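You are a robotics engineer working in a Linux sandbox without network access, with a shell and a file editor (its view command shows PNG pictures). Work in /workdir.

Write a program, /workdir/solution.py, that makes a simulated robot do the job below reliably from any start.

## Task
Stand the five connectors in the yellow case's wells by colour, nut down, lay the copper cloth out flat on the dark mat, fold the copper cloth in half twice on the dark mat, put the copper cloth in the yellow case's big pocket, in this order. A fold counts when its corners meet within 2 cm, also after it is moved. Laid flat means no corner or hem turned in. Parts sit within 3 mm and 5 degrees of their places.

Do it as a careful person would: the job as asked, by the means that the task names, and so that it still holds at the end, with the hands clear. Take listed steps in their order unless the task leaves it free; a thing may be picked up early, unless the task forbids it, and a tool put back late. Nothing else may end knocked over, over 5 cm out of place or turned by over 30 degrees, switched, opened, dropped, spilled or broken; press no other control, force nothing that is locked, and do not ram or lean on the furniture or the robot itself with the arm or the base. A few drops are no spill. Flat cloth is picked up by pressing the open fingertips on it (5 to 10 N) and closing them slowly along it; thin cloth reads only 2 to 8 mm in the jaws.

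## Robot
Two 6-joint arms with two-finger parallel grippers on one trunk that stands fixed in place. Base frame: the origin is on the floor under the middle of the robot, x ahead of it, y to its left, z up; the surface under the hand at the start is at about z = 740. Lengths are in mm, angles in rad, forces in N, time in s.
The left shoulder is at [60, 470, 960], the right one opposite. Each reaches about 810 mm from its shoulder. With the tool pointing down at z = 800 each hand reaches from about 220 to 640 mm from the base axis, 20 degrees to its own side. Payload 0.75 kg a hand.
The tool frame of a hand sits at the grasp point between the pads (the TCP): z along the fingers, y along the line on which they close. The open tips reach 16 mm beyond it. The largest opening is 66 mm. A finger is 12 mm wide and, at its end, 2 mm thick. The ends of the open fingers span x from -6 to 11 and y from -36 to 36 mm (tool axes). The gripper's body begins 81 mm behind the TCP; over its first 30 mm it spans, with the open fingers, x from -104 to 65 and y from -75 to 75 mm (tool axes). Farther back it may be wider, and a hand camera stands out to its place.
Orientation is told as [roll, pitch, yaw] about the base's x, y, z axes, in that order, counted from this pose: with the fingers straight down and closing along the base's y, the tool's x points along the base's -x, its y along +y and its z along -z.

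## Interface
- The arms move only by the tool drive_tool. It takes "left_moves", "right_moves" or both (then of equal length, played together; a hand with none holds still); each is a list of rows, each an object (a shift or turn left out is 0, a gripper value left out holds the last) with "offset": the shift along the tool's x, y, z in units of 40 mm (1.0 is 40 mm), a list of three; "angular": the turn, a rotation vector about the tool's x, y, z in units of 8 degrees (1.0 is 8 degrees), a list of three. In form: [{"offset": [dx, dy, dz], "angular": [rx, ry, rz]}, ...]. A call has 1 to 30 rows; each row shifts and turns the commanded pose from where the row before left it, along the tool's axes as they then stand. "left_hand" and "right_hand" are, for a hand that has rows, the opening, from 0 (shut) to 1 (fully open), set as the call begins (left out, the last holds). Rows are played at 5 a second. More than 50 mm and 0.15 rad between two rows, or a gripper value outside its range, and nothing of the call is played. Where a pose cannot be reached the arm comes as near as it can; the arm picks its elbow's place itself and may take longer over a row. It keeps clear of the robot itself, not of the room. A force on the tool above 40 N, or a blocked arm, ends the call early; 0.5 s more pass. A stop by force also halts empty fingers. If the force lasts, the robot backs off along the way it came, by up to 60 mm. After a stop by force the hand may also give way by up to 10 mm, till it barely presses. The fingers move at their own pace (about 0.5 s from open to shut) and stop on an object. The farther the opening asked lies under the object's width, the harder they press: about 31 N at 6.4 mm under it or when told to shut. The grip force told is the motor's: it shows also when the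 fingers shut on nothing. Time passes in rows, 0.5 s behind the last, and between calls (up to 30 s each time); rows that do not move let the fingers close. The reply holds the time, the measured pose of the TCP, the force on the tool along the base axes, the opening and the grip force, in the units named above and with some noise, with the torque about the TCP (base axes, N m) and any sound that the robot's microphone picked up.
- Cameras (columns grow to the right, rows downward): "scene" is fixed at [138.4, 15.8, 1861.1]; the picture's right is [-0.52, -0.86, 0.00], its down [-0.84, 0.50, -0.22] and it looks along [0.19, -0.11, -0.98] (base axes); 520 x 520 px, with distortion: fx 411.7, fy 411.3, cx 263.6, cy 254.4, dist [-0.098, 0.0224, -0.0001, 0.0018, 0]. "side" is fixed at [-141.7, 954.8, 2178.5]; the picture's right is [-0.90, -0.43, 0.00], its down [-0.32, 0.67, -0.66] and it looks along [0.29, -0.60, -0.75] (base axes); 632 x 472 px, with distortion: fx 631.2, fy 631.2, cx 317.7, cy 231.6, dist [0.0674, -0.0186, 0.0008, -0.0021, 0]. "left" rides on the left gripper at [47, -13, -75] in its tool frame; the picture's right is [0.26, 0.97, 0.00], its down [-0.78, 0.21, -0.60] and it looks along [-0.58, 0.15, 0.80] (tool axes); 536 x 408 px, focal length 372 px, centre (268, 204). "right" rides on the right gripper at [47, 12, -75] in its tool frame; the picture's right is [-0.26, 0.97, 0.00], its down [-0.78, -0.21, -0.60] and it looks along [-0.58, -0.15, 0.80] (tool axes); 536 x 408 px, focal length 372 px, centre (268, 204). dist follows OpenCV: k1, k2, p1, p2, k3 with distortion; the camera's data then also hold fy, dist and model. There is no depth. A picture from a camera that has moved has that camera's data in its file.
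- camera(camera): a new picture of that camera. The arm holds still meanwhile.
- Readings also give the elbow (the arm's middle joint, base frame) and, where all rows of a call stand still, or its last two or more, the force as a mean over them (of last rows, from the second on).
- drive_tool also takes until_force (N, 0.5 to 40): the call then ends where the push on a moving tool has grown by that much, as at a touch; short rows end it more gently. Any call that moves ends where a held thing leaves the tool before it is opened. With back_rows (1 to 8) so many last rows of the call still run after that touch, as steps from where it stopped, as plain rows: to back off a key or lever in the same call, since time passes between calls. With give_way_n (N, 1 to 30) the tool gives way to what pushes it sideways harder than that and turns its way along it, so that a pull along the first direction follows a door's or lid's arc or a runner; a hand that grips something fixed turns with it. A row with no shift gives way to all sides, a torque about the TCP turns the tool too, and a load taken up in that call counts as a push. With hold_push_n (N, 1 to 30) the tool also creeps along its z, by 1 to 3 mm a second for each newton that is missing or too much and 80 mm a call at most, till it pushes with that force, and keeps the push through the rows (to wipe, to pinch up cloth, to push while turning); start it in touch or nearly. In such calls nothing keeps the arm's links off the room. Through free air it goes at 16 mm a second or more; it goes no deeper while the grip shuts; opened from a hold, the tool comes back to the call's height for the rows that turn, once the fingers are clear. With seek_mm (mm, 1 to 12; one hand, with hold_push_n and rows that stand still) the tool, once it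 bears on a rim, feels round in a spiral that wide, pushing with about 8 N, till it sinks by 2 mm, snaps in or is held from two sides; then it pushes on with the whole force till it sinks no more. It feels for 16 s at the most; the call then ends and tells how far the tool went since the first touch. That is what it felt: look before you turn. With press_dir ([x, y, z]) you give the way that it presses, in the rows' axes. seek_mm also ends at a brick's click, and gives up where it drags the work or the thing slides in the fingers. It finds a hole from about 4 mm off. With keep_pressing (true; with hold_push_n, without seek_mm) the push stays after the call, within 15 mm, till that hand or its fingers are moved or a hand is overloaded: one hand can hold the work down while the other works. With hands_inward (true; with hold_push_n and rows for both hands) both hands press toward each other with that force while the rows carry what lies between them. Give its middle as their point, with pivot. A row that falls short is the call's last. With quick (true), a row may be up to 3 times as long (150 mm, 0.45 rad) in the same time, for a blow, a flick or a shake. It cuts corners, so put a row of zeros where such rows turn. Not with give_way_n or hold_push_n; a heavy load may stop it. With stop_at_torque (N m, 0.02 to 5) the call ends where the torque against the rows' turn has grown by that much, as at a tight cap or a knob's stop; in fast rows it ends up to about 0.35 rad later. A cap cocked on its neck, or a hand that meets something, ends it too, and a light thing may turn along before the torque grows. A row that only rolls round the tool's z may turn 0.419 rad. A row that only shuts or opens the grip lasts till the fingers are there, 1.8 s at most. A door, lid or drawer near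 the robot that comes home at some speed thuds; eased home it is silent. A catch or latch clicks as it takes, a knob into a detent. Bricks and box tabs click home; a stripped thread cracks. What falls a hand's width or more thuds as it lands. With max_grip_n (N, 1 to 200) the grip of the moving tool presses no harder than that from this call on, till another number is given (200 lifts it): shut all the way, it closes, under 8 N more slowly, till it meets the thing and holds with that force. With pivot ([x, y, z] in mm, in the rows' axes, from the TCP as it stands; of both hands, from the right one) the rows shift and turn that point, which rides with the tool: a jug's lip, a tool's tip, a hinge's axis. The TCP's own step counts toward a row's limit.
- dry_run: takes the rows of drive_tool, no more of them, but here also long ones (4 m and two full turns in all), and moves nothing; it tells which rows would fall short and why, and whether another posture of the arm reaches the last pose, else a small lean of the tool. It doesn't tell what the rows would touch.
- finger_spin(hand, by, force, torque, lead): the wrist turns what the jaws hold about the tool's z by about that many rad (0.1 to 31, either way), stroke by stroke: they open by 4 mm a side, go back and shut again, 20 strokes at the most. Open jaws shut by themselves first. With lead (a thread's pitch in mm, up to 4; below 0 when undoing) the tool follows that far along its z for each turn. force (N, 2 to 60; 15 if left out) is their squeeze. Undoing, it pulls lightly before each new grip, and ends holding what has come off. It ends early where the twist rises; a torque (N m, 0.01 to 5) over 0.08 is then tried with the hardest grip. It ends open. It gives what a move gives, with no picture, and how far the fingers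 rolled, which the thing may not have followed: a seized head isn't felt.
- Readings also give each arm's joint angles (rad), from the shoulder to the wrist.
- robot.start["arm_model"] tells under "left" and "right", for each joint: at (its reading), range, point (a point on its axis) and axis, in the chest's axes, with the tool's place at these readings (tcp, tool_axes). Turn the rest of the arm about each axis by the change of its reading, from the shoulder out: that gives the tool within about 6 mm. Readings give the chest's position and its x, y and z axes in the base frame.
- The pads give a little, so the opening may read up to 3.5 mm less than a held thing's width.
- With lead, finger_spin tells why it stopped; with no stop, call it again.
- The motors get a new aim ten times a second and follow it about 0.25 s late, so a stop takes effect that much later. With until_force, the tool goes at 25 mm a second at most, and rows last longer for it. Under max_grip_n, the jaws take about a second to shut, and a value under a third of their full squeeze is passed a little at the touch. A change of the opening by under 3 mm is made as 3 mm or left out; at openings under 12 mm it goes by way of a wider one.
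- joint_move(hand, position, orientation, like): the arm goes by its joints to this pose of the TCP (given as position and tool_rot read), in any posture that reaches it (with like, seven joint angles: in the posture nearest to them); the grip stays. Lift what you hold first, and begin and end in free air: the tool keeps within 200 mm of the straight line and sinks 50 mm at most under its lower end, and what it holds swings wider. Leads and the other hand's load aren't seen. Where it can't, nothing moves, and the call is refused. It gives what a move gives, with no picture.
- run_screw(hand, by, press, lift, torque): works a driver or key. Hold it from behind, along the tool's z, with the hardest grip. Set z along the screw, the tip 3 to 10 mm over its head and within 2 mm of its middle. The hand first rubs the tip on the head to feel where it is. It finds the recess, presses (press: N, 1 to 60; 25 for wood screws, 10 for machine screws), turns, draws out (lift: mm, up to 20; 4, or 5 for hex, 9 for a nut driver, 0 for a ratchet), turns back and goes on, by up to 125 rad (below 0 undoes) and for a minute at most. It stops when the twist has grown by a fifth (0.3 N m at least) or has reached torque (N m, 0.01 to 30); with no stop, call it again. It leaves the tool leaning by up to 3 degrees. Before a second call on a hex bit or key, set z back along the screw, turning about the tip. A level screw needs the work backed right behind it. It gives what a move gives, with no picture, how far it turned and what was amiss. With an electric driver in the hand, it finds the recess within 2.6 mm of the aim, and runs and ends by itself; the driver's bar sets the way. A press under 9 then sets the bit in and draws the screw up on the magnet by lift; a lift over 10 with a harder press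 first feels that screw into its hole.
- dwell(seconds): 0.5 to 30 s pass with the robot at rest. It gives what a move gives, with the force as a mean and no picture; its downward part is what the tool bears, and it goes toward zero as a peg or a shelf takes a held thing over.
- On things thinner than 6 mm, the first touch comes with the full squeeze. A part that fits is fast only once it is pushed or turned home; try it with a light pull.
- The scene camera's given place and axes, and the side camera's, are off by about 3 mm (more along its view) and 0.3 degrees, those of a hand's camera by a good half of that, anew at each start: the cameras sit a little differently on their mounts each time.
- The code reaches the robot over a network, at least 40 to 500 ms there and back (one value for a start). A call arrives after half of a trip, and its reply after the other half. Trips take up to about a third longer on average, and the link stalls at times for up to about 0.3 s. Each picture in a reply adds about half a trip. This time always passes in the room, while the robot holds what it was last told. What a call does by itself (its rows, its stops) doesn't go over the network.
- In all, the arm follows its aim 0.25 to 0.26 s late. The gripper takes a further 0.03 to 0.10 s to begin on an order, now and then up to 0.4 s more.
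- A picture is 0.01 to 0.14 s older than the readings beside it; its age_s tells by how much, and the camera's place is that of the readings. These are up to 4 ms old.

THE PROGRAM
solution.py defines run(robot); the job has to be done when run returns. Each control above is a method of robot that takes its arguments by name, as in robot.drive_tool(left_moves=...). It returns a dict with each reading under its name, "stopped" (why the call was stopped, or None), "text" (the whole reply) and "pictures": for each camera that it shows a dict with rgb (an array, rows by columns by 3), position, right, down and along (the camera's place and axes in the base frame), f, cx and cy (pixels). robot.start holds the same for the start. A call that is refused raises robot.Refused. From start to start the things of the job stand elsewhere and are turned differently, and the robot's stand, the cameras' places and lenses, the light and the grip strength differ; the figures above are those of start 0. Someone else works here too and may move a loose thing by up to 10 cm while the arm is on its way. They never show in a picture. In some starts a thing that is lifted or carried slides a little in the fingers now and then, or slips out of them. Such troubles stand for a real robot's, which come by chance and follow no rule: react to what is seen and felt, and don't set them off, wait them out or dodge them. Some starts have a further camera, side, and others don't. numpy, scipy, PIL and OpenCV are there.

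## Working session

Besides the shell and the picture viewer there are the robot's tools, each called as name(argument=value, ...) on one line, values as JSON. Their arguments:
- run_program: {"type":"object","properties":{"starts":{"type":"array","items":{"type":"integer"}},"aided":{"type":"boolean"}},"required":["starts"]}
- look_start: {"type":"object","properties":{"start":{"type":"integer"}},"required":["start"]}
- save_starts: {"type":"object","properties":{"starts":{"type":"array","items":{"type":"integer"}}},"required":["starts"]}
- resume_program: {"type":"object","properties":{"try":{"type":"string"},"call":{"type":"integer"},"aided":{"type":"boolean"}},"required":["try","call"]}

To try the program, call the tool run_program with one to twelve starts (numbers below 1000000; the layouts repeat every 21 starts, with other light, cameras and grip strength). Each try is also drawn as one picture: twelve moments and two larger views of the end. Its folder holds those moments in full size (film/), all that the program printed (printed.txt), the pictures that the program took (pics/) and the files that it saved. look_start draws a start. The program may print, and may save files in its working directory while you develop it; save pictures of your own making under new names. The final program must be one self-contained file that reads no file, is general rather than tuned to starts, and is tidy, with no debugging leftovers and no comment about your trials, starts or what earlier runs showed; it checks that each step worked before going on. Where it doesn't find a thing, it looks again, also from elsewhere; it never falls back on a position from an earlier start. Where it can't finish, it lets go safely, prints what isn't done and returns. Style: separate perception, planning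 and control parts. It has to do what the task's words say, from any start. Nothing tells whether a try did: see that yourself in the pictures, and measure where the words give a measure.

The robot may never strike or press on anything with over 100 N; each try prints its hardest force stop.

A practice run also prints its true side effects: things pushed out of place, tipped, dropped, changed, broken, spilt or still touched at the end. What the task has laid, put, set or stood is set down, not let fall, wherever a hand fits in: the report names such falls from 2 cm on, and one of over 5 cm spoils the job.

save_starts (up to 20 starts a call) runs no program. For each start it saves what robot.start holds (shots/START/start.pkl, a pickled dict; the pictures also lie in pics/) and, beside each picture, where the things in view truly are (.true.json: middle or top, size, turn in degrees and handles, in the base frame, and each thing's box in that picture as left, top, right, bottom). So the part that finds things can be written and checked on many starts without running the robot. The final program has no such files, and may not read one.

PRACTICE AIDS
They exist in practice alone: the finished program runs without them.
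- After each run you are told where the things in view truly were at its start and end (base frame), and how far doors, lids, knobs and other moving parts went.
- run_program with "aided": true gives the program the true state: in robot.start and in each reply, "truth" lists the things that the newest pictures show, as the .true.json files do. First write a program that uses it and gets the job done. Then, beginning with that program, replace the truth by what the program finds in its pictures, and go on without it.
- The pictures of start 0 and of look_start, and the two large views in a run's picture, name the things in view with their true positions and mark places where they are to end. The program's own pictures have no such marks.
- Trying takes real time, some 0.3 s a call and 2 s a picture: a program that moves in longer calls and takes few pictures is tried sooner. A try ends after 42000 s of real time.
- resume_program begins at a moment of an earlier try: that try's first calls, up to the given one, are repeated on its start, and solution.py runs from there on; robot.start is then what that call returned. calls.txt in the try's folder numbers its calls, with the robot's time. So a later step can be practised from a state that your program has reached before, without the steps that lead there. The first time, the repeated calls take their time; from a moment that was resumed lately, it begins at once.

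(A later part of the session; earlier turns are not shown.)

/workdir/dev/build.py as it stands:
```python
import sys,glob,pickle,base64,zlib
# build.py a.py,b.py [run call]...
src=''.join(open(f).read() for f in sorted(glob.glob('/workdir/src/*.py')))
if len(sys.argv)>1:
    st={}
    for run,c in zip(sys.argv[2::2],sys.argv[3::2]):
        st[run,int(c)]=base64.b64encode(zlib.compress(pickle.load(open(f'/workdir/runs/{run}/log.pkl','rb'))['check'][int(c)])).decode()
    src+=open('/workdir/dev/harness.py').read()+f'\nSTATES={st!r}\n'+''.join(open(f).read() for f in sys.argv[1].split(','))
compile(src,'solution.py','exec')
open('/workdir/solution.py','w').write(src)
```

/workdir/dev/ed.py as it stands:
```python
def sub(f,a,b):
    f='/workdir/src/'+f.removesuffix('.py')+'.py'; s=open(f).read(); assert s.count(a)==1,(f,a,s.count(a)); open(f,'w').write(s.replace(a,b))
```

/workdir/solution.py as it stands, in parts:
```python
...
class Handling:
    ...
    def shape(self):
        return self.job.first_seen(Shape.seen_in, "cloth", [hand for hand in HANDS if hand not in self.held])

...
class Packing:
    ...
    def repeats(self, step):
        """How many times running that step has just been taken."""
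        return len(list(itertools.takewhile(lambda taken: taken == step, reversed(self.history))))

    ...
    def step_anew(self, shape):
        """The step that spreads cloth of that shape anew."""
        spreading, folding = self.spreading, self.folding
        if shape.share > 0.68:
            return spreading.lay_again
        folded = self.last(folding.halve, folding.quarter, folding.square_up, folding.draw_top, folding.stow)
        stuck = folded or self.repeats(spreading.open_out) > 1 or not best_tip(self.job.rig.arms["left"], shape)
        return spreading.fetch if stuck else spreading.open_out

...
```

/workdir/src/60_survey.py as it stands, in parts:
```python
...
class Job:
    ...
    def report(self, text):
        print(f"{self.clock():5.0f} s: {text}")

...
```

run_program(starts=[236,240,242,246,247,248], aided=true)

```text
start 236: the program ran to its end; ended at 522 s after 315 calls; force stops 0; side effects: none; picture: runs/081_start236/film.png
truly, at the start (base frame, mm): red attenuator middle [241.0, -361.0, 768.0], turned -16.0 degrees; orange attenuator middle [259.0, -409.0, 768.0], turned -100.0 degrees; blue attenuator middle [241.0, -274.0, 768.0], turned -85.0 degrees; white finned load middle [241.0, -494.0, 769.0], turned 85.0 degrees; green stub aerial middle [238.0, -315.0, 780.0], turned -85.0 degrees; copper cloth middle [439.0, 307.0, 761.0], its own corners [[519.0, 359.0, 741.0], [435.0, 323.0, 741.0], [351.0, 230.0, 741.0], [489.0, 298.0, 741.0]], 19% lying open; dark mat top [430.0, -30.0, 742.0], turned -90.0 degrees; yellow case's big pocket top [465.0, -375.0, 744.0], turned -90.0 degrees; yellow case middle [435.0, -375.0, 757.0], turned -90.0 degrees; leaflet middle [751.0, -135.0, 873.0], turned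 -89.0 degrees
truly, at the end (base frame, mm): red attenuator middle [322.0, -292.0, 778.0], turned -55.0 degrees; orange attenuator middle [322.0, -333.0, 778.0], turned -120.0 degrees; blue attenuator middle [322.0, -375.0, 778.0], turned -72.0 degrees; white finned load middle [322.0, -421.0, 779.0], turned 86.0 degrees; green stub aerial middle [322.0, -464.0, 790.0], turned -177.0 degrees; copper cloth middle [439.0, 307.0, 761.0], its own corners [[519.0, 359.0, 741.0], [435.0, 323.0, 741.0], [351.0, 230.0, 741.0], [489.0, 298.0, 741.0]], 19% lying open; dark mat top [430.0, -30.0, 742.0], turned -90.0 degrees; yellow case's big pocket top [465.0, -376.0, 744.0], turned -90.0 degrees; yellow case middle [435.0, -377.0, 757.0], turned -90.0 degrees
sw sb so X ! sr X ! ur dr dr sr sg uo do do so END[] t521

start 240: the program ran to its end; ended at 777 s after 454 calls; force stops 0; side effects: none; picture: runs/081_start240/film.png
truly, at the start (base frame, mm): red attenuator middle [290.0, -597.0, 768.0], turned -3.0 degrees; orange attenuator middle [230.0, -367.0, 768.0], turned 110.0 degrees; blue attenuator middle [242.0, -275.0, 768.0], turned -104.0 degrees; white finned load middle [339.0, -549.0, 769.0], turned -81.0 degrees; green stub aerial middle [232.0, -324.0, 780.0], turned -106.0 degrees; copper cloth middle [467.0, 310.0, 759.0], its own corners [[514.0, 401.0, 744.0], [465.0, 325.0, 741.0], [407.0, 204.0, 741.0], [538.0, 373.0, 741.0]], 23% lying open; dark mat top [430.0, -30.0, 742.0], turned -90.0 degrees; yellow case's big pocket top [465.0, -375.0, 744.0], turned -90.0 degrees; yellow case middle [435.0, -375.0, 757.0], turned -90.0 degrees
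truly, at the end (base frame, mm): red attenuator middle [323.0, -288.0, 778.0], turned -1.0 degrees; orange attenuator middle [323.0, -329.0, 778.0], turned -71.0 degrees; blue attenuator middle [323.0, -371.0, 778.0], turned -49.0 degrees; white finned load middle [324.0, -417.0, 779.0], turned -79.0 degrees; green stub aerial middle [323.0, -460.0, 790.0], turned -38.0 degrees; copper cloth middle [467.0, 310.0, 759.0], its own corners [[514.0, 401.0, 744.0], [465.0, 325.0, 741.0], [407.0, 204.0, 741.0], [538.0, 373.0, 741.0]], 23% lying open; dark mat top [430.0, -30.0, 742.0], turned -90.0 degrees; yellow case's big pocket top [467.0, -374.0, 744.0], turned -90.0 degrees; yellow case middle [436.0, -374.0, 757.0], turned -90.0 degrees
sw sb X ! so X ! sr ug ! ub db db sb uo do do so ug dg dg sg END[] t776

start 242: the program ran to its end; ended at 564 s after 356 calls; force stops 0; side effects: none; picture: runs/081_start242/film.png
truly, at the start (base frame, mm): red attenuator middle [337.0, -535.0, 768.0], turned -47.0 degrees; orange attenuator middle [243.0, -434.0, 768.0], turned 10.0 degrees; blue attenuator middle [241.0, -276.0, 768.0], turned -82.0 degrees; white finned load middle [252.0, -500.0, 769.0], turned -94.0 degrees; green stub aerial middle [251.0, -335.0, 780.0], turned -102.0 degrees; copper cloth middle [482.0, 248.0, 759.0], its own corners [[527.0, 341.0, 746.0], [482.0, 265.0, 741.0], [417.0, 141.0, 743.0], [543.0, 295.0, 741.0]], 22% lying open; dark mat top [430.0, -30.0, 742.0], turned -90.0 degrees; yellow case's big pocket top [465.0, -375.0, 744.0], turned -90.0 degrees; yellow case middle [435.0, -375.0, 757.0], turned -90.0 degrees
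truly, at the end (base frame, mm): red attenuator middle [333.0, -289.0, 778.0], turned -150.0 degrees; orange attenuator middle [331.0, -329.0, 778.0], turned 52.0 degrees; blue attenuator middle [328.0, -370.0, 778.0], turned -2.0 degrees; white finned load middle [325.0, -416.0, 779.0], turned -99.0 degrees; green stub aerial middle [322.0, -460.0, 790.0], turned -47.0 degrees; copper cloth middle [482.0, 248.0, 759.0], its own corners [[527.0, 341.0, 746.0], [482.0, 265.0, 741.0], [417.0, 141.0, 743.0], [543.0, 295.0, 741.0]], 22% lying open; dark mat top [430.0, -30.0, 742.0], turned -90.0 degrees; yellow case's big pocket top [471.0, -382.0, 744.0], turned -94.0 degrees; yellow case middle [440.0, -380.0, 757.0], turned -94.0 degrees
sw sb so X ! sr X ! sg p p uo do do so ur dr dr sr END[] t564

start 246: the program ran to its end; ended at 745 s after 433 calls; force stops 0; side effects: none; picture: runs/081_start246/film.png
truly, at the start (base frame, mm): red attenuator middle [328.0, -551.0, 768.0], turned 79.0 degrees; orange attenuator middle [241.0, -596.0, 768.0], turned 32.0 degrees; blue attenuator middle [259.0, -270.0, 768.0], turned 103.0 degrees; white finned load middle [235.0, -507.0, 769.0], turned -177.0 degrees; green stub aerial middle [228.0, -436.0, 780.0], turned -93.0 degrees; copper cloth middle [465.0, 301.0, 760.0], its own corners [[541.0, 359.0, 752.0], [465.0, 313.0, 741.0], [378.0, 219.0, 741.0], [533.0, 324.0, 741.0]], 19% lying open; dark mat top [430.0, -30.0, 742.0], turned -90.0 degrees; yellow case's big pocket top [465.0, -375.0, 744.0], turned -90.0 degrees; yellow case middle [435.0, -375.0, 757.0], turned -90.0 degrees
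truly, at the end (base frame, mm): red attenuator middle [322.0, -290.0, 778.0], turned -178.0 degrees; orange attenuator middle [321.0, -331.0, 778.0], turned 32.0 degrees; blue attenuator middle [321.0, -372.0, 778.0], turned 133.0 degrees; white finned load middle [320.0, -419.0, 779.0], turned 164.0 degrees; green stub aerial middle [320.0, -462.0, 790.0], turned -95.0 degrees; copper cloth middle [465.0, 301.0, 760.0], its own corners [[541.0, 359.0, 752.0], [465.0, 313.0, 741.0], [378.0, 219.0, 741.0], [533.0, 324.0, 741.0]], 19% lying open; dark mat top [430.0, -30.0, 742.0], turned -90.0 degrees; yellow case's big pocket top [464.0, -376.0, 744.0], turned -90.0 degrees; yellow case middle [434.0, -376.0, 757.0], turned -90.0 degrees
sw X ! sb X ! so sr sg ! uw dw dw sw ub db db sb END[] t744

start 247: the program ran to its end; ended at 443 s after 287 calls; force stops 0; side effects: none; picture: runs/081_start247/film.png
truly, at the start (base frame, mm): red attenuator middle [294.0, -475.0, 768.0], turned -116.0 degrees; orange attenuator middle [305.0, -538.0, 768.0], turned 105.0 degrees; blue attenuator middle [309.0, -394.0, 768.0], turned 92.0 degrees; white finned load middle [421.0, -603.0, 769.0], turned -90.0 degrees; green stub aerial middle [362.0, -641.0, 780.0], turned 141.0 degrees; copper cloth middle [434.0, 265.0, 760.0], its own corners [[520.0, 312.0, 750.0], [436.0, 271.0, 741.0], [339.0, 178.0, 741.0], [493.0, 280.0, 748.0]], 19% lying open; dark mat top [480.0, -80.0, 742.0], turned -90.0 degrees; yellow case's big pocket top [515.0, -425.0, 744.0], turned -90.0 degrees; yellow case middle [485.0, -425.0, 757.0], turned -90.0 degrees
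truly, at the end (base frame, mm): red attenuator middle [372.0, -339.0, 778.0], turned -114.0 degrees; orange attenuator middle [372.0, -381.0, 778.0], turned 145.0 degrees; blue attenuator middle [372.0, -421.0, 778.0], turned 90.0 degrees; white finned load middle [372.0, -469.0, 779.0], turned -97.0 degrees; green stub aerial middle [371.0, -511.0, 790.0], turned 139.0 degrees; copper cloth middle [434.0, 265.0, 760.0], its own corners [[520.0, 312.0, 750.0], [436.0, 271.0, 741.0], [339.0, 178.0, 741.0], [493.0, 280.0, 748.0]], 19% lying open; dark mat top [480.0, -80.0, 742.0], turned -90.0 degrees; yellow case's big pocket top [515.0, -425.0, 744.0], turned -90.0 degrees; yellow case middle [485.0, -425.0, 757.0], turned -90.0 degrees
sw X ! sb so X ! sr sg sw uo do do so END[] t442

start 248: the program ran to its end; ended at 451 s after 285 calls; force stops 0; side effects: none; picture: runs/081_start248/film.png
truly, at the start (base frame, mm): red attenuator middle [238.0, -486.0, 768.0], turned 147.0 degrees; orange attenuator middle [244.0, -547.0, 768.0], turned 110.0 degrees; blue attenuator middle [258.0, -327.0, 768.0], turned -118.0 degrees; white finned load middle [318.0, -577.0, 769.0], turned -95.0 degrees; green stub aerial middle [233.0, -383.0, 780.0], turned -77.0 degrees; copper cloth middle [446.0, 259.0, 759.0], its own corners [[481.0, 358.0, 755.0], [448.0, 268.0, 741.0], [406.0, 142.0, 741.0], [494.0, 313.0, 741.0]], 19% lying open; dark mat top [430.0, -80.0, 742.0], turned -90.0 degrees; yellow case's big pocket top [465.0, -425.0, 744.0], turned -90.0 degrees; yellow case middle [435.0, -425.0, 757.0], turned -90.0 degrees
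truly, at the end (base frame, mm): red attenuator middle [326.0, -343.0, 778.0], turned -134.0 degrees; orange attenuator middle [325.0, -384.0, 778.0], turned 110.0 degrees; blue attenuator middle [326.0, -425.0, 778.0], turned 58.0 degrees; white finned load middle [326.0, -472.0, 779.0], turned -94.0 degrees; green stub aerial middle [326.0, -515.0, 790.0], turned 14.0 degrees; copper cloth middle [446.0, 259.0, 759.0], its own corners [[481.0, 358.0, 755.0], [448.0, 268.0, 741.0], [406.0, 142.0, 741.0], [494.0, 313.0, 741.0]], 19% lying open; dark mat top [430.0, -80.0, 742.0], turned -90.0 degrees; yellow case's big pocket top [469.0, -428.0, 744.0], turned -90.0 degrees; yellow case middle [439.0, -428.0, 757.0], turned -90.0 degrees
sw sb X ! so sr sg ! dg sg ub db db sb END[] t450
```

```bash
cd /workdir/dev; cat > p92.py <<'E'
from ed import sub
sub('90_packing','''        self.job.report(f"the packet's corners look {spread:.0f} mm apart")
''','')
E
PYTHONPATH=. python3 p92.py; cd ../runs; for s in 240 246 248; do echo == $s; grep -v 'text:' 081_start$s/log.txt | cut -c1-200 | grep -B9 -A3 'SETBACK' | grep -v -E 'DROPPED|stopped on its way' | tail -32; done; sed -n 300,360p ../src/80_cloth.py
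```

```text
== 240
   truth ([324.0, -418.0, 779.0], [750.0, 808.0]) well [324,-421]
  110 s: seat blue
[70] SEAT t=110 blue
   [72] spot [244,-279,768] tilt 0 -171 0.84 ([242.0, -275.0, 768.0], 0)
   [75] spot [244,-279,768] tilt 0 -175 0.90 ([242.0, -275.0, 768.0], 0)
   [80] picked [243,-279,788] [51,-6,-7] gap 18.6 held [-8.0,0.0,46.9]
   inland [243,-279,806] run 24
   [84] recover held True gap 0.0 at [322,-375,836]
   [118] loose {'blue': ('[288,-317,753]', 26, 0.79), 'orange': ('[230,-370,740]', 'up', 0.72), 'red': ('[291,-600,740]', 'up', 0.94), 'green': ('[215,-316,749]', -58, 0.71)} seated ['white']
      true r[290,-597,768]/0 o[230,-367,768]/0 b[259,-327,750]/90 w[324,-418,779]/0 g[202,-319,778]/36
  208 s: seat orange
[118] SEAT t=207 orange
   [120] spot [231,-371,768] tilt 0 169 0.79 ([230.0, -367.0, 768.0], 0)
   [123] spot [231,-371,768] tilt 0 162 0.93 ([230.0, -367.0, 768.0], 0)
   [128] picked [231,-371,787] [0,-8,0] gap 18.9 held [-6.2,0.1,46.9]
   inland [231,-371,805] run 36
   [131] recover held True gap 0.0 at [306,-345,838]
   [165] loose {'blue': ('[288,-318,753]', 23, 0.73), 'red': ('[291,-600,740]', 'up', 0.97), 'green': ('[216,-315,748]', -57, 0.73), 'orange': ('[242,-363,746]', -17, 0.76)} seated ['white']
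--
   inland [290,-601,805] run 12
   [177] carried, low 820
   [181] aim held [-0.6,-2.1,47.4] [0,0] case [438.1,-376.9] depth -20
   [184] mouth [-0.1,-0.1,3.2] yaw -30
  [187] stopped: stopped in row 3 (right hand): it sank and bears again, or is held from two sides; the commanded pose is now the measured one
   [189] pressed depth 23.0
   truth ([324.0, -288.0, 778.0], [750.0, 806.0]) well [324,-292]
  351 s: stand_up green
[193] STAND_UP t=351 green
   [195] SETBACK the green connector is not as it was
  356 s: the green connector is not as it was
   [195] recover held False gap 65.8 at [200,-340,890]
   [237] loose {'blue': ('[286,-317,752]', 26, 0.87), 'green': ('[219,-323,749]', -36, 0.57), 'orange': ('[242,-369,747]', -23, 0.73)} seated ['red', 'white']
== 246
      true r[328,-551,768]/0 o[241,-596,768]/0 b[259,-270,768]/0 w[235,-507,769]/0 g[228,-436,780]/0
   76 s: seat white
[43] SEAT t=76 white
   [45] spot [234,-511,768] tilt 0 165 0.93 ([235.0, -507.0, 769.0], 0)
   [48] spot [234,-511,768] tilt 0 -169 0.93 ([235.0, -507.0, 769.0], 0)
   [53] picked [235,-511,789] [-3,-5,0] gap 30.8 held [-2.9,0.0,48.9]
   inland [235,-511,807] run 42
   [57] recover held True gap 0.0 at [312,-440,840]
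   [99] loose {'blue': ('[258,-275,740]', 'up', 0.97), 'green': ('[227,-441,740]', 'up', 1.0), 'orange': ('[240,-601,740]', 'up', 0.89), 'red': ('[328,-555,740]', 'up', 0.94), 'white': ('[255,-488,752
      true r[328,-551,768]/0 o[241,-596,768]/0 b[259,-270,768]/0 w[227,-485,756]/90 g[228,-436,780]/0
  206 s: seat blue
[99] SEAT t=206 blue
   [101] spot [258,-275,768] tilt 0 11 0.95 ([259.0, -270.0, 768.0], 0)
   [104] spot [258,-275,768] tilt 0 39 1.00 ([259.0, -270.0, 768.0], 0)
   [109] picked [257,-275,786] [10,0,0] gap 19.0 held [-1.3,0.1,45.9]
   inland [257,-275,804] run 6
   [113] recover held True gap 0.0 at [316,-377,835]
   [155] loose {'blue': ('[460,-355,752]', 16, 0.78), 'green': ('[227,-441,740]', 'up', 1.0), 'orange': ('[240,-600,740]', 'up', 0.87), 'red': ('[328,-555,740]', 'up', 0.93), 'white': ('[258,-486,758]
--
   [209] spot [227,-440,780] tilt 0 -7 0.92 ([228.0, -436.0, 780.0], 0)
   [212] spot [227,-440,780] tilt 0 6 0.95 ([228.0, -436.0, 780.0], 0)
   [217] picked [227,-441,788] [30,-14,-8] gap 15.8 held [-13.3,0.1,46.1]
   inland [227,-441,806] run 39
   [219] carried, low 789
   [221] aim held [-13.0,0.8,45.2] [16,0] case [434.0,-378.9] depth -18
   [228] aim held [-13.0,1.2,45.2] [16,0] case [433.8,-378.8] depth -23
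   [231] mouth [-0.5,-0.1,2.3] yaw 29
   [235] pressed depth 21.8
   [239] SETBACK the green connector is not to be seen in its well
  441 s: the green connector is not to be seen in its well
   [239] recover held False gap 65.5 at [325,-460,863]
   [281] loose {'blue': ('[460,-356,753]', 16, 0.81), 'white': ('[256,-480,756]', 5, 0.67)} seated ['green', 'orange', 'red']
== 248
   [71] pressed depth 22.7
   truth ([324.0, -470.0, 779.0], [750.0, 808.0]) well [324,-467]
  123 s: seat blue
[75] SEAT t=122 blue
   [77] spot [258,-325,768] tilt 0 -7 0.88 ([258.0, -327.0, 768.0], 0)
   [80] spot [257,-325,768] tilt 0 54 0.96 ([258.0, -327.0, 768.0], 0)
   [85] picked [257,-326,787] [-4,0,0] gap 18.9 held [-0.9,-0.0,47.4]
   inland [257,-326,805] run 9
   [89] recover held True gap 0.0 at [290,-376,837]
   [95] loose {'blue': ('[284,-378,749]', 59, 0.7), 'green': ('[232,-382,740]', 'up', 1.0), 'orange': ('[245,-546,740]', 'up', 0.78), 'red': ('[238,-485,740]', 'up', 0.93)} seated ['white']
--
   [155] pressed depth 23.8
   truth ([323.0, -340.0, 778.0], [750.0, 806.0]) well [322,-338]
  236 s: seat green
[159] SEAT t=236 green
   [161] spot [232,-382,780] tilt 0 133 0.98 ([233.0, -383.0, 780.0], 0)
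   [164] spot [233,-382,780] tilt 0 143 1.00 ([233.0, -383.0, 780.0], 0)
   [169] picked [233,-382,787] [2,-7,0] gap 15.4 held [-5.1,0.0,46.6]
   inland [233,-382,805] run 12
   [171] carried, low 788
   [172] SETBACK the wells are not where they were
  256 s: the wells are not where they were
   [172] recover held True gap 15.4 at [320,-507,835]
[172] SET_DOWN t=256 green

    def put_down(self, hand):
        self.release({hand: raised(self.rig.pose(hand), MAT_Z + self.LAY_HEIGHT - self.tips(hand)[2])})

    def open_out(self, shape):
        """From a heap by way of a roll and a triangle, which show the corners one after the other."""
        tip, x = best_tip(self.arms["left"], shape), self.roll_line()
        for tries_left in (2, 1, 0):
            if not self.held:
                self.take({"left": tip})
            self.draw_out(shape.middle, x)
            shape = self.shape()
            tip = shape.farthest((0.0, -1.0))
            if hangs_over(shape, self.job.mat):
                x += 45
                continue
            if norm(tip.xy - self.tips("left")[:2]) > self.FULL_ROLL or not tries_left:
                break
            self.put_down("left")
        self.take({"right": tip})
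        corner = self.lay_triangle()
        neighbours = [tip for tip in self.shape().tips()
                      if -55 < norm(tip.xy - corner.xy) - CLOTH_SIDE < 35 and tip.xy[0] < corner.xy[0] - 120]
        if not neighbours:
            raise Setback("no second corner shows")
        self.take({"left": neighbours[0]})
        self.lay_by_edge(SAME_FACE)

    def draw_out(self, start, x):
        """Hangs the cloth from the left hand and draws it out to the left: a corner ends up as its tail."""
        hold, leftward = self.held["left"], way(np.pi / 2)
        yaw_as_it_lay, hold.face = hold.yaw + hold.turn(leftward), OTHER_FACE
        if abs(yaw_as_it_lay) < abs(hold.yaw + hold.turn(leftward)):
            hold.face = SAME_FACE

        def station(xy, height, share=1.0):
            return self.station({"left": xy}, height, {"left": share * hold.turn(leftward)})

        self.carry([self.lift_off(["left"]), station(start, 250, 0.4), station((x + 20, 180), 475, 0.8),
                    station((x, -75), 470)], pace=30, rest=4)
        self.carry([station((x, y), height) for y, height in ((-55, 390), (95, 250), (300, 60), (385, 30))], pace=24)

    def lay_triangle(self):
        """Lifts the roll by both ends and lays it so that its loose corners point to the robot.

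        The right hand keeps its corner. Gives where that lies.
        """
        half = norm(self.tips("left") - self.tips("right")) / 2 - 2
        middle = np.array([545, self.job.mat[1] / 2 + 50])
        ends = {hand: Tip(middle, (0, SIDE[hand])).inside(-half - self.held[hand].depth) for hand in HANDS}

        def over(shift, height, tilt=0.0):
            return self.over(ends, height, tilt, shift)

        self.carry([self.lift_off(HANDS), over((-205, 80), 170), over((-250, 0), 290)], pace=24, rest=4)
        self.carry([over((-235, 0), 215), over((-45, 0), 50, 0.3), over((0, 0), 26, 0.5)], pace=20)
        self.release(self.over({"left": ends["left"]}, self.LAY_HEIGHT, self.LAY_TILT))
        return ends["right"]

    def lay_again(self, shape):
        corners = shape.corners()
```

```bash
cd /workdir; df -h . | tail -1; du -sh runs; du -sh runs/081_start240; cd dev; cat > p93.py <<'E'
from ed import sub
sub('90_packing','''        if shape.share > 0.68:
            return spreading.lay_again
''','''        if shape.share > 0.68:
            return spreading.lay_again if self.repeats(spreading.lay_again) < 5 else spreading.fetch
''')
E
PYTHONPATH=. python3 p93.py; cat ../src/35_cloth.py; python3 build.py; python3 lint.py; wc ../solution.py
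```

```text
/dev/vda        252G  4.9G   77G   6% /
3.2G	runs
46M	runs/081_start240


# ======================================================================================
# Perception: the cloth
# ======================================================================================

TABLE = Plan((150, -660), (740, 640), 1.5)
SEEN_WIDER = 5.0


class Tip:
    """A pointed place on the cloth's outline.

    flaw is how far it is from a square corner, rise how high it stands over the table.
    """

    def __init__(self, xy, outward, flaw=0.0, rise=0.0):
        self.xy, self.outward, self.flaw, self.rise = np.asarray(xy, float), unit(outward), flaw, rise

    def shifted(self, by):
        return Tip(self.xy + by, self.outward, self.flaw, self.rise)

    def inside(self, depth):
        return self.shifted(-depth * self.outward)

    def flat(self):
        """The tip as it would lie if it were not raised."""
        return Tip(self.xy + min(self.rise ** 2 / 40, self.rise) * self.outward, self.outward, self.flaw)


def copper_map(view, grid, z):
    """Where on a grid of points at that height the picture shows copper cloth."""
    pixels = view.project(at_height(grid, z))
    chroma = view.sample(view.chroma, pixels)
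    redness = chroma[..., 0] - 0.45 * chroma[..., 1]
    seen = view.shows(pixels, none_of(DARK, RED, YELLOW))
    slate = ndimage.maximum_filter(view.labels == SLATE, 7)
    mask = seen & (redness > np.where(view.pick(slate, pixels, False), 0.14, 0.17))
    return cv2.morphologyEx(mask.astype(np.uint8), cv2.MORPH_OPEN, np.ones((3, 3)))


class Shape:
    """The cloth's outline from above, as points STEP mm apart, anticlockwise."""

    STEP = 2.0

    def __init__(self, contour):
        if cv2.contourArea(contour.astype(np.float32), True) < 0:
            contour = contour[::-1]
        contour = ndimage.gaussian_filter1d(contour, 1.2, axis=0, mode="wrap")
        closed = np.vstack([contour, contour[:1]])
        run = np.r_[0, np.cumsum(norm(np.diff(closed, axis=0)))]
        stations = np.arange(0, run[-1], self.STEP)
        self.points = np.stack([np.interp(stations, run, closed[:, k]) for k in (0, 1)], 1)
        moments = cv2.moments(self.points.astype(np.float32))
        self.share = moments["m00"] / CLOTH_SIDE ** 2
        self.middle = np.array([moments["m10"], moments["m01"]]) / moments["m00"]

    @staticmethod
    def seen_in(view):
        """The largest patch of cloth on the table, or None."""
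        contours, _ = cv2.findContours(copper_map(view, TABLE.xy, MAT_Z + 2), cv2.RETR_EXTERNAL, cv2.CHAIN_APPROX_NONE)
        largest = max(contours, key=cv2.contourArea, default=None)
        if largest is None or cv2.contourArea(largest) * TABLE.cell ** 2 < 0.05 * CLOTH_SIDE ** 2:
            return None
        return Shape(TABLE.to_xy(largest[:, 0]))

    def stretch(self, index, first, last):
        """The points from first to last mm along the outline from a point."""
        steps = np.arange(round(first / self.STEP), round(last / self.STEP) + 1)
        return self.points[(index + steps) % len(self.points)]

    def tip_at(self, index, leg=40):
        legs = [self.stretch(index, -leg, -8)[::-1], self.stretch(index, 8, leg)]
        ways = [unit(part[-4:].mean(0) - part[:4].mean(0)) for part in legs]
        bends = [np.abs((part - part.mean(0)) @ left_of(along)).max() for part, along in zip(legs, ways)]
        angle = wrap(heading(ways[0]) - heading(ways[1]) - np.pi) + np.pi
        normals = left_of(np.array(ways))
        point = self.points[index]
        offsets = [(part.mean(0) - point) @ normal for part, normal in zip(legs, normals)]
        blunt = norm(np.linalg.lstsq(normals, offsets, rcond=0.1)[0])
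        flaw = sum(bends) + max(0.0, blunt - 3) + 20 * abs(angle - np.pi / 2)
        outward = unit(point - self.stretch(index, -24, 24).mean(0))
        return Tip(point + 2.5 * outward, outward, flaw)

    def tips(self):
        """All pointed places, the most like a corner first."""
        before, after = (np.roll(self.points, k, 0) for k in (8, -8))
        bulge = ((self.points - before) * -left_of(unit(after - before))).sum(1)
        peaks = (bulge == ndimage.maximum_filter1d(bulge, 15, mode="wrap")) & (bulge > 4)
        return sorted((self.tip_at(index) for index in np.flatnonzero(peaks)), key=lambda tip: tip.flaw)

    def farthest(self, direction):
        return self.tip_at(int((self.points @ direction).argmax()))

    def core(self):
        """A place deep inside it, toward the near left."""
        places = Plan(self.points.min(0), self.points.max(0), 10.0).xy.reshape(-1, 2)
        return min(places, key=lambda xy: max(self.beyond(xy), -65) + 0.03 * (xy[0] - xy[1]))

    def box(self):
        """The corners of the tightest rectangle round it, anticlockwise."""
        corners = cv2.boxPoints(cv2.minAreaRect(self.points.astype(np.float32))).astype(float)
        return corners[np.argsort(heading((corners - corners.mean(0)).T))]

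    def corners(self):
        """The tips toward the rectangle's corners."""
        box = self.box()
        return [self.farthest(unit(box[k] - box[k - 1]) + unit(box[k] - box[k - 3])) for k in range(4)]

    def frame(self):
        """Where the outer lines of its four sides meet, anticlockwise from the near right."""
        box = self.box()
        normals, offsets = [], []
        for a, b in zip(np.roll(box, 1, 0), box):
            along = unit(b - a)
            run, depth = (self.points - a) @ along, (self.points - a) @ left_of(along)
            near = (depth < 45) & (np.abs(run / norm(b - a) - 0.5) < 0.38)
            run, depth, line = run[near], depth[near], np.zeros(2)
            for slack in (20, 10, 5, 3, 3) * int(near.sum() > 10):
                miss = depth - np.polyval(line, run)
                line = np.polyfit(run, depth, 1, w=1 / np.hypot(1, np.maximum(miss, -0.3 * miss) * 2 / slack))
            normals.append(left_of(along) - line[0] * along)
            offsets.append(normals[-1] @ a + line[1])
        return np.array([np.linalg.solve([normals[k], normals[k - 3]], [offsets[k], offsets[k - 3]]) for k in range(4)])

    def beyond(self, xy):
        """How far a point lies outside the outline (below 0: inside)."""
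        return -cv2.pointPolygonTest(self.points.astype(np.float32), (float(xy[0]), float(xy[1])), True)

    def dents(self, least):
        """Places where the outline falls short of its frame by more than that, the deepest first."""
        corners = self.frame()
        border = np.vstack([np.linspace(a, b, 40, endpoint=False) for a, b in zip(corners, np.roll(corners, -1, 0))])
        depths = np.array([self.beyond(xy) for xy in border])
        dents = []
        for k in np.argsort(-depths):
            if depths[k] > least and all(norm(border[k] - dent.xy) > 65 for dent in dents):
                inner = self.points[norm(self.points - border[k]) < depths[k] + 2].mean(0)
                dents.append(Tip(inner, border[k] - inner, flaw=depths[k]))
        return dents


def side_middles(corners):
    """The middles of a frame's sides with their ways outward: right, far, left, near."""
    middles = (corners + np.roll(corners, -1, 0)) / 2
    return [Tip(middles[k], middles[k] - middles[k - 2]) for k in range(4)]


def frame_tips(corners):
    """A frame's corners with their ways outward: near right, far right, far left, near left."""
    return [Tip(corners[k], unit(corners[k] - corners[k - 1]) + unit(corners[k] - corners[k - 3])) for k in range(4)]


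def side_lengths(corners):
    return norm(np.roll(corners, -1, 0) - corners)


def tip_near(view, tip, z, slack):
    """The tip as a hand's camera shows it from close by; None if it isn't within slack."""
    plan = Plan(tip.xy - 25 - slack, tip.xy + 25 + slack, 0.75)
    offsets = plan.xy[copper_map(view, plan.xy, z + tip.rise) > 0] - tip.xy
    along, across = offsets @ tip.outward, offsets @ left_of(tip.outward)
    near = (np.abs(across) < max(16, 0.7 * slack)) & (along > -10 - slack)
    if near.sum() < 40:
        return None
    reach = along[near] - 0.15 * np.abs(across[near])
    offset = offsets[near][reach > reach.max() - 0.8].mean(0)
    return tip.shifted(offset) if norm(offset) < slack else None


def tip_in_space(inner, outer, tip, z, slack):
    """The tip with its rise, from a view from over the cloth and one from over the tip."""
    first, second = (tip_near(view, Tip(tip.xy, tip.outward, tip.flaw), z, slack) for view in (inner, outer))
    if first is None or second is None:
        return second
    slopes = [(seen.xy - view.eye[:2]) / (view.eye[2] - z) for seen, view in ((first, inner), (second, outer))]
    rise = np.clip((first.xy - second.xy) @ tip.outward / ((slopes[0] - slopes[1]) @ tip.outward), 0, 30)
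    return Tip(second.xy - rise * slopes[1], tip.outward, tip.flaw, rise)


def hem_near(view, spot, z, slack=25):
    """The spot moved onto the hem as a hand's camera shows it; None if no hem is within slack."""
    runs, across = np.arange(-slack, slack, 0.5), np.arange(-22, 22.1, 2)
    grid = spot.xy + runs[None, :, None] * spot.outward + across[:, None, None] * left_of(spot.outward)
    ends = [runs[line > 0].max() for line in copper_map(view, grid, z) if line.any()]
    if len(ends) < 8 or np.median(ends) > slack - 2:
        return None
    return spot.shifted(np.median(ends) * spot.outward)


def lies_at(view, hem, z):
    """Whether cloth lies on the mat just inside that place of a hem."""
    runs, across = np.arange(4, 14, 0.5), np.arange(-12, 12.1, 1)
    grid = hem.xy - runs[None, :, None] * hem.outward + across[:, None, None] * left_of(hem.outward)
    return copper_map(view, grid, z).mean() > 0.5


def bluntness(view, corner, z):
    """By how much a corner of the flat cloth is cut off, as a hand's camera shows it."""
    plan = Plan(corner.xy - 60, corner.xy + 60, 0.75)
    points = plan.xy[copper_map(view, plan.xy, z) > 0]
    if not len(points):
        return 60.0
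    slant = 0.6
    right, ahead, left = ((points @ turned(corner.outward, angle)).max() for angle in (-slant, 0.0, slant))
    return ((right + left) / 2 / np.cos(slant) - ahead) / np.tan(slant)


def innermost_line(shade):
    """The thin dark line that crosses all rows of a grey picture nearest to its plain first columns.

    Gives its column in each row.
    """
    slopes = np.arange(-2, 3)
    curvatures = [ndimage.gaussian_filter(shade, 1.6, order=order) for order in ((2, 0), (1, 1), (0, 2))]
    gains = []
    for slope in slopes:
        a, b = unit((-slope, 1))
        ridge = a * a * curvatures[0] + 2 * a * b * curvatures[1] + b * b * curvatures[2]
        ridge = sum(np.roll(ridge, (k, k * slope), (0, 1)) for k in range(-int(7 * b), int(7 * b) + 1))
        grain = 1.48 * np.median(np.abs(ridge[:, :60])) + 1e-6
        strength = np.clip(ridge / grain - 1.7, -1, 1.2) * np.exp((200 - np.arange(shade.shape[1])) / 80)
        gains.append(strength - 0.25 * (abs(slope) != 1))
    total, steps = np.zeros(shade.shape[1]), []
    for gain in np.swapaxes(gains, 0, 1):
        options = gain + [ndimage.shift(total, slope, order=0, cval=-1e9) for slope in slopes]
        total = options.max(0)
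        steps.append(slopes[options.argmax(0)])
    columns = [int(total.argmax())]
    for step in steps[:0:-1]:
        columns.append(columns[-1] - step[columns[-1]])
    return columns[::-1]


class Stack:
    """The free corners of the folded cloth from close by: the top layer's, and those that show under it.

    spread is how far apart they lie, offset the way from the top one to the others.
    """

    def __init__(self, view, corner, z):
        across, along = np.arange(-50, 50.1, 0.5), np.arange(-115, 20, 0.5)
        grid = corner.xy + across[:, None, None] * left_of(corner.outward) + along[None, :, None] * corner.outward
        shade = view.sample(view.logs.mean(-1), view.project(at_height(grid, z + 6)))
        edge = grid[np.arange(len(grid)), innermost_line(shade)]
        reach = ndimage.gaussian_filter1d(edge @ corner.outward, 2)
        self.top = edge[reach > reach.max() - 0.7].mean(0)

        chroma = view.sample(cv2.GaussianBlur(view.chroma, (0, 0), 1), view.project(at_height(grid, z + 2)))
        alike = norm(chroma - np.median(chroma[:, :60], (0, 1))) < 0.4
        patches = ndimage.label(ndimage.binary_opening(alike, np.ones((3, 3))))[0]
        cloth = grid[patches == np.bincount(patches[:, :60].ravel()).argmax()]
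        lower = np.array([cloth[(cloth @ turned(corner.outward, angle)).argmax()] for angle in (-0.45, 0.45)])
        self.offset = lower.mean(0) - self.top
        self.spread = max(*norm(lower - self.top), norm(lower[0] - lower[1]))
unused local a set_tone
unused local b set_tone
unused local along box
unused local pixels best_camera_turn
unused local normals best_camera_turn
unused local ring silhouette
unused local well search
unused local stations __init__
unused local box corners
unused local middles side_middles
unused local cloth __init__
unused local lean standing_grip
unused local pivot holding_poses
unused local chest __init__
unused local height descend
unused local bearing put_in
unused local inward locate
unused local shift let_go
unused local turns let_go
unused local height let_go
unused local corner open_out
unused local half lay_triangle
unused local middle lay_triangle
unused local middle lay_by_edge
unused local shift over
unused local half halve
attrs? set()
long lines 0 of 2769
  2769  15442 133585 ../solution.py
```

```bash
cd /workdir; cp -r src old/src_082; cp solution.py old/solution_082.py
```

```text
(no output)
```

run_program(starts=[252,253,254,255,256,257,258,259,260,261,262,263])

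```text
start 252: the program ran to its end; ended at 5825 s after 3500 calls; force stops 0; side effects: none; picture: runs/082_start252/film.png
truly, at the start (base frame, mm): red attenuator middle [313.0, -580.0, 768.0], turned -94.0 degrees; orange attenuator middle [222.0, -409.0, 768.0], turned -172.0 degrees; blue attenuator middle [226.0, -301.0, 768.0], turned -99.0 degrees; white finned load middle [253.0, -523.0, 769.0], turned -159.0 degrees; green stub aerial middle [259.0, -344.0, 780.0], turned -52.0 degrees; copper cloth middle [429.0, 304.0, 762.0], its own corners [[524.0, 330.0, 741.0], [429.0, 302.0, 741.0], [327.0, 242.0, 741.0], [506.0, 333.0, 760.0]], 19% lying open; dark mat top [430.0, -30.0, 742.0], turned -90.0 degrees; yellow case's big pocket top [465.0, -375.0, 744.0], turned -90.0 degrees; yellow case middle [435.0, -375.0, 757.0], turned -90.0 degrees
truly, at the end (base frame, mm): red attenuator middle [320.0, -293.0, 778.0], turned 14.0 degrees; orange attenuator middle [320.0, -334.0, 778.0], turned -98.0 degrees; blue attenuator middle [321.0, -375.0, 778.0], turned -60.0 degrees; white finned load middle [322.0, -422.0, 779.0], turned -159.0 degrees; green stub aerial middle [322.0, -465.0, 790.0], turned 37.0 degrees; copper cloth middle [455.0, -393.0, 748.0], its own corners [[380.0, -320.0, 760.0], [383.0, -317.0, 751.0], [377.0, -317.0, 752.0], [377.0, -318.0, 745.0]], 26% lying open; dark mat top [430.0, -30.0, 742.0], turned -90.0 degrees; yellow case's big pocket top [464.0, -377.0, 744.0], turned -89.0 degrees
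_out: the cloth covers 37% of its size
 4417 s: corners cut off by 1.3, 1.7, 11.2, 4.5 mm
 4417 s: smooth: the cloth covers 102% of its size
 4457 s: corners cut off by 1.2, 1.6, 10.5, 4.3 mm
 4457 s: turn_over: the cloth covers 103% of its size
 4518 s: corners cut off by 2.0, 0.5, 9.0, 9.5 mm
 4518 s: smooth: the cloth covers 101% of its size
 4570 s: corners cut off by 2.2, 0.5, 4.7, 0.9 mm
 4570 s: halve: the cloth covers 103% of its size
 4632 s: corners 3.8 and 2.2 mm apart
 4632 s: quarter: the cloth covers 53% of its size
 4707 s: square_up: the cloth covers 27% of its size
 4744 s: corners 27.8 mm apart, the top one off by [27. -5.]
 4744 s: draw_top: the cloth covers 27% of its size
 4766 s: corners 22.5 mm apart, the top one off by [21.  1.]
 4766 s: fetch: the cloth covers 27% of its size
 4805 s: open_out: the cloth covers 26% of its size
 4971 s: corners cut off by 9.1, 0.5, 3.4, 0.9 mm
 4971 s: smooth: the cloth covers 103% of its size
 5009 s: corners cut off by 14.7, 0.5, 3.4, 0.8 mm
 5009 s: turn_over: the cloth covers 100% of its size
 5070 s: corners cut off by 2.3, 3.7, 1.1, 12.9 mm
 5070 s: smooth: the cloth covers 102% of its size
 5109 s: corners cut off by 1.6, 4.0, 1.2, 10.6 mm
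 5109 s: lay_by_near_edge: the cloth covers 101% of its size
 5169 s: corners cut off by 2.6, 3.8, 1.0, 13.5 mm
 5169 s: smooth: the cloth covers 102% of its size
 5209 s: corners cut off by 4.4, 4.6, 0.5, 11.4 mm
 5209 s: turn_over: the cloth covers 101% of its size
 5258 s: lay_again: the cloth covers 90% of its size
 5309 s: lay_again: the cloth covers 92% of its size
 5361 s: lay_again: the cloth covers 92% of its size
 5423 s: corners cut off by 0.4, 7.8, 0.9, 14.3 mm
 5423 s: smooth: the cloth covers 101% of its size
 5483 s: corners cut off by 1.0, 8.1, 0.9, 12.0 mm
 5483 s: turn_over: the cloth covers 102% of its size
 5545 s: corners cut off by 10.7, 0.5, 5.3, 1.2 mm
 5545 s: smooth: the cloth covers 103% of its size
 5603 s: corners cut off by 2.5, 0.5, 0.8, 1.3 mm
 5603 s: halve: the cloth covers 104% of its size
 5646 s: corners 14.6 and 8.8 mm apart
 5646 s: quarter: the cloth covers 53% of its size
 5720 s: square_up: the cloth covers 25% of its size
 5757 s: corners 21.6 mm apart, the top one off by [  6. -20.]
 5757 s: draw_top: the cloth covers 26% of its size
 5778 s: corners 10.3 mm apart, the top one off by [-1. -6.]
 5778 s: stow: the cloth covers 26% of its size
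 5822 s: corners 6.9 mm apart, the top one off by [ 4. -5.]
 5824 s: done

start 253: the program ran to its end; ended at 5885 s after 3164 calls; force stops 0; side effects: none; picture: runs/082_start253/film.png
truly, at the start (base frame, mm): red attenuator middle [255.0, -479.0, 768.0], turned -88.0 degrees; orange attenuator middle [253.0, -360.0, 768.0], turned -36.0 degrees; blue attenuator middle [227.0, -282.0, 768.0], turned -95.0 degrees; white finned load middle [350.0, -569.0, 769.0], turned 108.0 degrees; green stub aerial middle [292.0, -560.0, 780.0], turned -145.0 degrees; copper cloth middle [443.0, 336.0, 757.0], its own corners [[533.0, 379.0, 741.0], [437.0, 352.0, 741.0], [334.0, 273.0, 741.0], [510.0, 322.0, 741.0]], 21% lying open; dark mat top [430.0, -30.0, 742.0], turned -90.0 degrees; yellow case's big pocket top [465.0, -375.0, 744.0], turned -90.0 degrees; yellow case middle [435.0, -375.0, 757.0], turned -90.0 degrees
truly, at the end (base frame, mm): red attenuator middle [322.0, -299.0, 778.0], turned 0.0 degrees; orange attenuator middle [322.0, -340.0, 778.0], turned 26.0 degrees; blue attenuator middle [323.0, -381.0, 778.0], turned -12.0 degrees; white finned load middle [324.0, -428.0, 779.0], turned 107.0 degrees; green stub aerial middle [325.0, -471.0, 790.0], turned 146.0 degrees; copper cloth middle [458.0, -400.0, 749.0], its own corners [[375.0, -328.0, 761.0], [383.0, -335.0, 753.0], [392.0, -318.0, 755.0], [379.0, -324.0, 750.0]], 26% lying open; dark mat top [430.0, -30.0, 742.0], turned -90.0 degrees; yellow case's big pocket top [466.0, -381.0, 744.0], turned -89.0 degrees
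ers 104% of its size
 4227 s: lay_again: the cloth covers 96% of its size
 4292 s: corners cut off by 1.5, 9.5, 5.9, 9.2 mm
 4292 s: smooth: the cloth covers 104% of its size
 4374 s: corners cut off by 1.6, 9.5, 5.7, 1.9 mm
 4374 s: turn_over: the cloth covers 103% of its size
 4441 s: corners cut off by 9.1, 2.5, 6.2, 5.5 mm
 4441 s: smooth: the cloth covers 99% of its size
 4506 s: corners cut off by 5.5, 2.8, 1.4, 6.2 mm
 4506 s: halve: the cloth covers 104% of its size
 4576 s: corners 19.5 and 7.0 mm apart
 4576 s: fetch: the cloth covers 53% of its size
 4621 s: open_out: the cloth covers 32% of its size
 4763 s: corners cut off by 9.4, 1.7, 0.0, 11.8 mm
 4763 s: smooth: the cloth covers 101% of its size
 4827 s: corners cut off by 3.6, 1.5, 0.0, 10.9 mm
 4827 s: turn_over: the cloth covers 104% of its size
 4894 s: corners cut off by 3.5, 0.5, 0.8, 2.8 mm
 4894 s: halve: the cloth covers 103% of its size
 4942 s: corners 2.8 and 9.6 mm apart
 4942 s: quarter: the cloth covers 53% of its size
 5023 s: square_up: the cloth covers 26% of its size
 5063 s: corners 31.6 mm apart, the top one off by [ -6. -23.]
 5063 s: draw_top: the cloth covers 27% of its size
 5088 s: corners 26.6 mm apart, the top one off by [ -9. -21.]
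 5088 s: fetch: the cloth covers 27% of its size
 5130 s: open_out: the cloth covers 39% of its size
 5269 s: corners cut off by 9.8, 0.0, 7.8, 3.2 mm
 5269 s: smooth: the cloth covers 102% of its size
 5334 s: corners cut off by 11.9, 0.0, 0.9, 2.5 mm
 5334 s: turn_over: the cloth covers 103% of its size
 5403 s: corners cut off by 2.9, 2.7, 0.3, 12.9 mm
 5403 s: smooth: the cloth covers 102% of its size
 5446 s: corners cut off by 3.6, 3.3, 0.5, 10.5 mm
 5446 s: lay_by_near_edge: the cloth covers 104% of its size
 5511 s: corners cut off by 2.3, 1.9, 0.5, 11.0 mm
 5511 s: smooth: the cloth covers 102% of its size
 5554 s: corners cut off by 2.5, 3.0, 0.5, 10.2 mm
 5554 s: turn_over: the cloth covers 104% of its size
 5622 s: corners cut off by 7.1, 0.5, 5.6, 0.4 mm
 5622 s: smooth: the cloth covers 102% of its size
 5665 s: corners cut off by 7.2, 0.5, 0.5, 0.5 mm
 5665 s: halve: the cloth covers 103% of its size
 5713 s: corners 4.5 and 13.5 mm apart
 5713 s: quarter: the cloth covers 53% of its size
 5794 s: square_up: the cloth covers 27% of its size
 5834 s: corners 8.1 mm apart, the top one off by [-1. -7.]
 5834 s: stow: the cloth covers 27% of its size
 5881 s: corners 6.7 mm apart, the top one off by [-3. -5.]
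 5885 s: done

start 254: the program ran to its end; ended at 10090 s after 5014 calls; force stops 1, the hardest at 40 N; side effects: none; picture: runs/082_start254/film.png
truly, at the start (base frame, mm): red attenuator middle [251.0, -373.0, 768.0], turned -73.0 degrees; orange attenuator middle [253.0, -451.0, 768.0], turned -97.0 degrees; blue attenuator middle [244.0, -270.0, 768.0], turned -95.0 degrees; white finned load middle [333.0, -562.0, 769.0], turned 32.0 degrees; green stub aerial middle [237.0, -318.0, 780.0], turned 74.0 degrees; copper cloth middle [402.0, 297.0, 759.0], its own corners [[458.0, 384.0, 741.0], [398.0, 311.0, 741.0], [334.0, 197.0, 741.0], [466.0, 361.0, 741.0]], 23% lying open; dark mat top [430.0, -30.0, 742.0], turned -90.0 degrees; yellow case's big pocket top [465.0, -375.0, 744.0], turned -90.0 degrees; yellow case middle [435.0, -375.0, 757.0], turned -90.0 degrees; leaflet middle [789.0, 22.0, 873.0], turned -94.0 degrees
truly, at the end (base frame, mm): red attenuator middle [323.0, -295.0, 778.0], turned -6.0 degrees; orange attenuator middle [323.0, -336.0, 778.0], turned -17.0 degrees; blue attenuator middle [323.0, -377.0, 778.0], turned -68.0 degrees; white finned load middle [323.0, -424.0, 779.0], turned 32.0 degrees; green stub aerial middle [324.0, -467.0, 790.0], turned -16.0 degrees; copper cloth middle [436.0, -7.0, 744.0], its own corners [[294.0, -167.0, 746.0], [275.0, 130.0, 754.0], [582.0, 143.0, 743.0], [582.0, -129.0, 743.0]], 90% lying open; dark mat top [430.0, -30.0, 742.0], turned -90.0 degrees; yellow case's big pocket top [466.0, -378.0, 744.0], turned -90.0 degrees
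 s: open_out: the cloth covers 29% of its size
 8028 s: lay_again: the cloth covers 95% of its size
 8100 s: corners cut off by 3.7, 0.1, 0.5, 14.0 mm
 8100 s: smooth: the cloth covers 103% of its size
 8148 s: corners cut off by 3.7, 1.1, 0.5, 6.0 mm
 8148 s: halve: the cloth covers 102% of its size
 8200 s: corners 18.4 and 6.7 mm apart
 8200 s: fetch: the cloth covers 52% of its size
 8270 s: open_out: the cloth covers 36% of its size
 8424 s: corners cut off by 17.2, 2.1, 3.5, 1.1 mm
 8424 s: smooth: the cloth covers 102% of its size
 8472 s: corners cut off by 21.0, 2.0, 5.0, 0.9 mm
 8472 s: turn_over: the cloth covers 99% of its size
 8530 s: lay_again: the cloth covers 100% of its size
 8602 s: corners cut off by 5.8, 3.8, 1.2, 6.4 mm
 8602 s: halve: the cloth covers 101% of its size
 8677 s: corners 39.8 and 10.8 mm apart
 8677 s: fetch: the cloth covers 52% of its size
 8725 s: open_out: the cloth covers 37% of its size
 8866 s: lay_again: the cloth covers 92% of its size
 8937 s: corners cut off by 12.7, 1.9, 7.1, 2.5 mm
 8937 s: smooth: the cloth covers 101% of its size
 9010 s: corners cut off by 7.5, 1.9, 10.8, 3.4 mm
 9010 s: turn_over: the cloth covers 104% of its size
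 9084 s: corners cut off by 0.8, 3.0, 5.3, 11.5 mm
 9084 s: smooth: the cloth covers 102% of its size
 9149 s: corners cut off by 1.6, 3.5, 2.3, 7.8 mm
 9149 s: halve: the cloth covers 97% of its size
 9221 s: corners 13.8 and 28.5 mm apart
 9221 s: fetch: the cloth covers 51% of its size
 9293 s: open_out: the cloth covers 40% of its size
 9449 s: corners cut off by 0.5, 15.8, 5.7, 9.7 mm
 9449 s: smooth: the cloth covers 101% of its size
 9537 s: corners cut off by 0.5, 15.8, 4.8, 12.1 mm
 9537 s: turn_over: the cloth covers 99% of its size
 9611 s: corners cut off by 22.3, 0.5, 8.2, 5.5 mm
 9611 s: smooth: the cloth covers 100% of its size
 9683 s: corners cut off by 8.5, 0.2, 12.6, 3.3 mm
 9683 s: turn_over: the cloth covers 102% of its size
 9757 s: corners cut off by 2.5, 4.5, 5.9, 25.2 mm
 9757 s: smooth: the cloth covers 100% of its size
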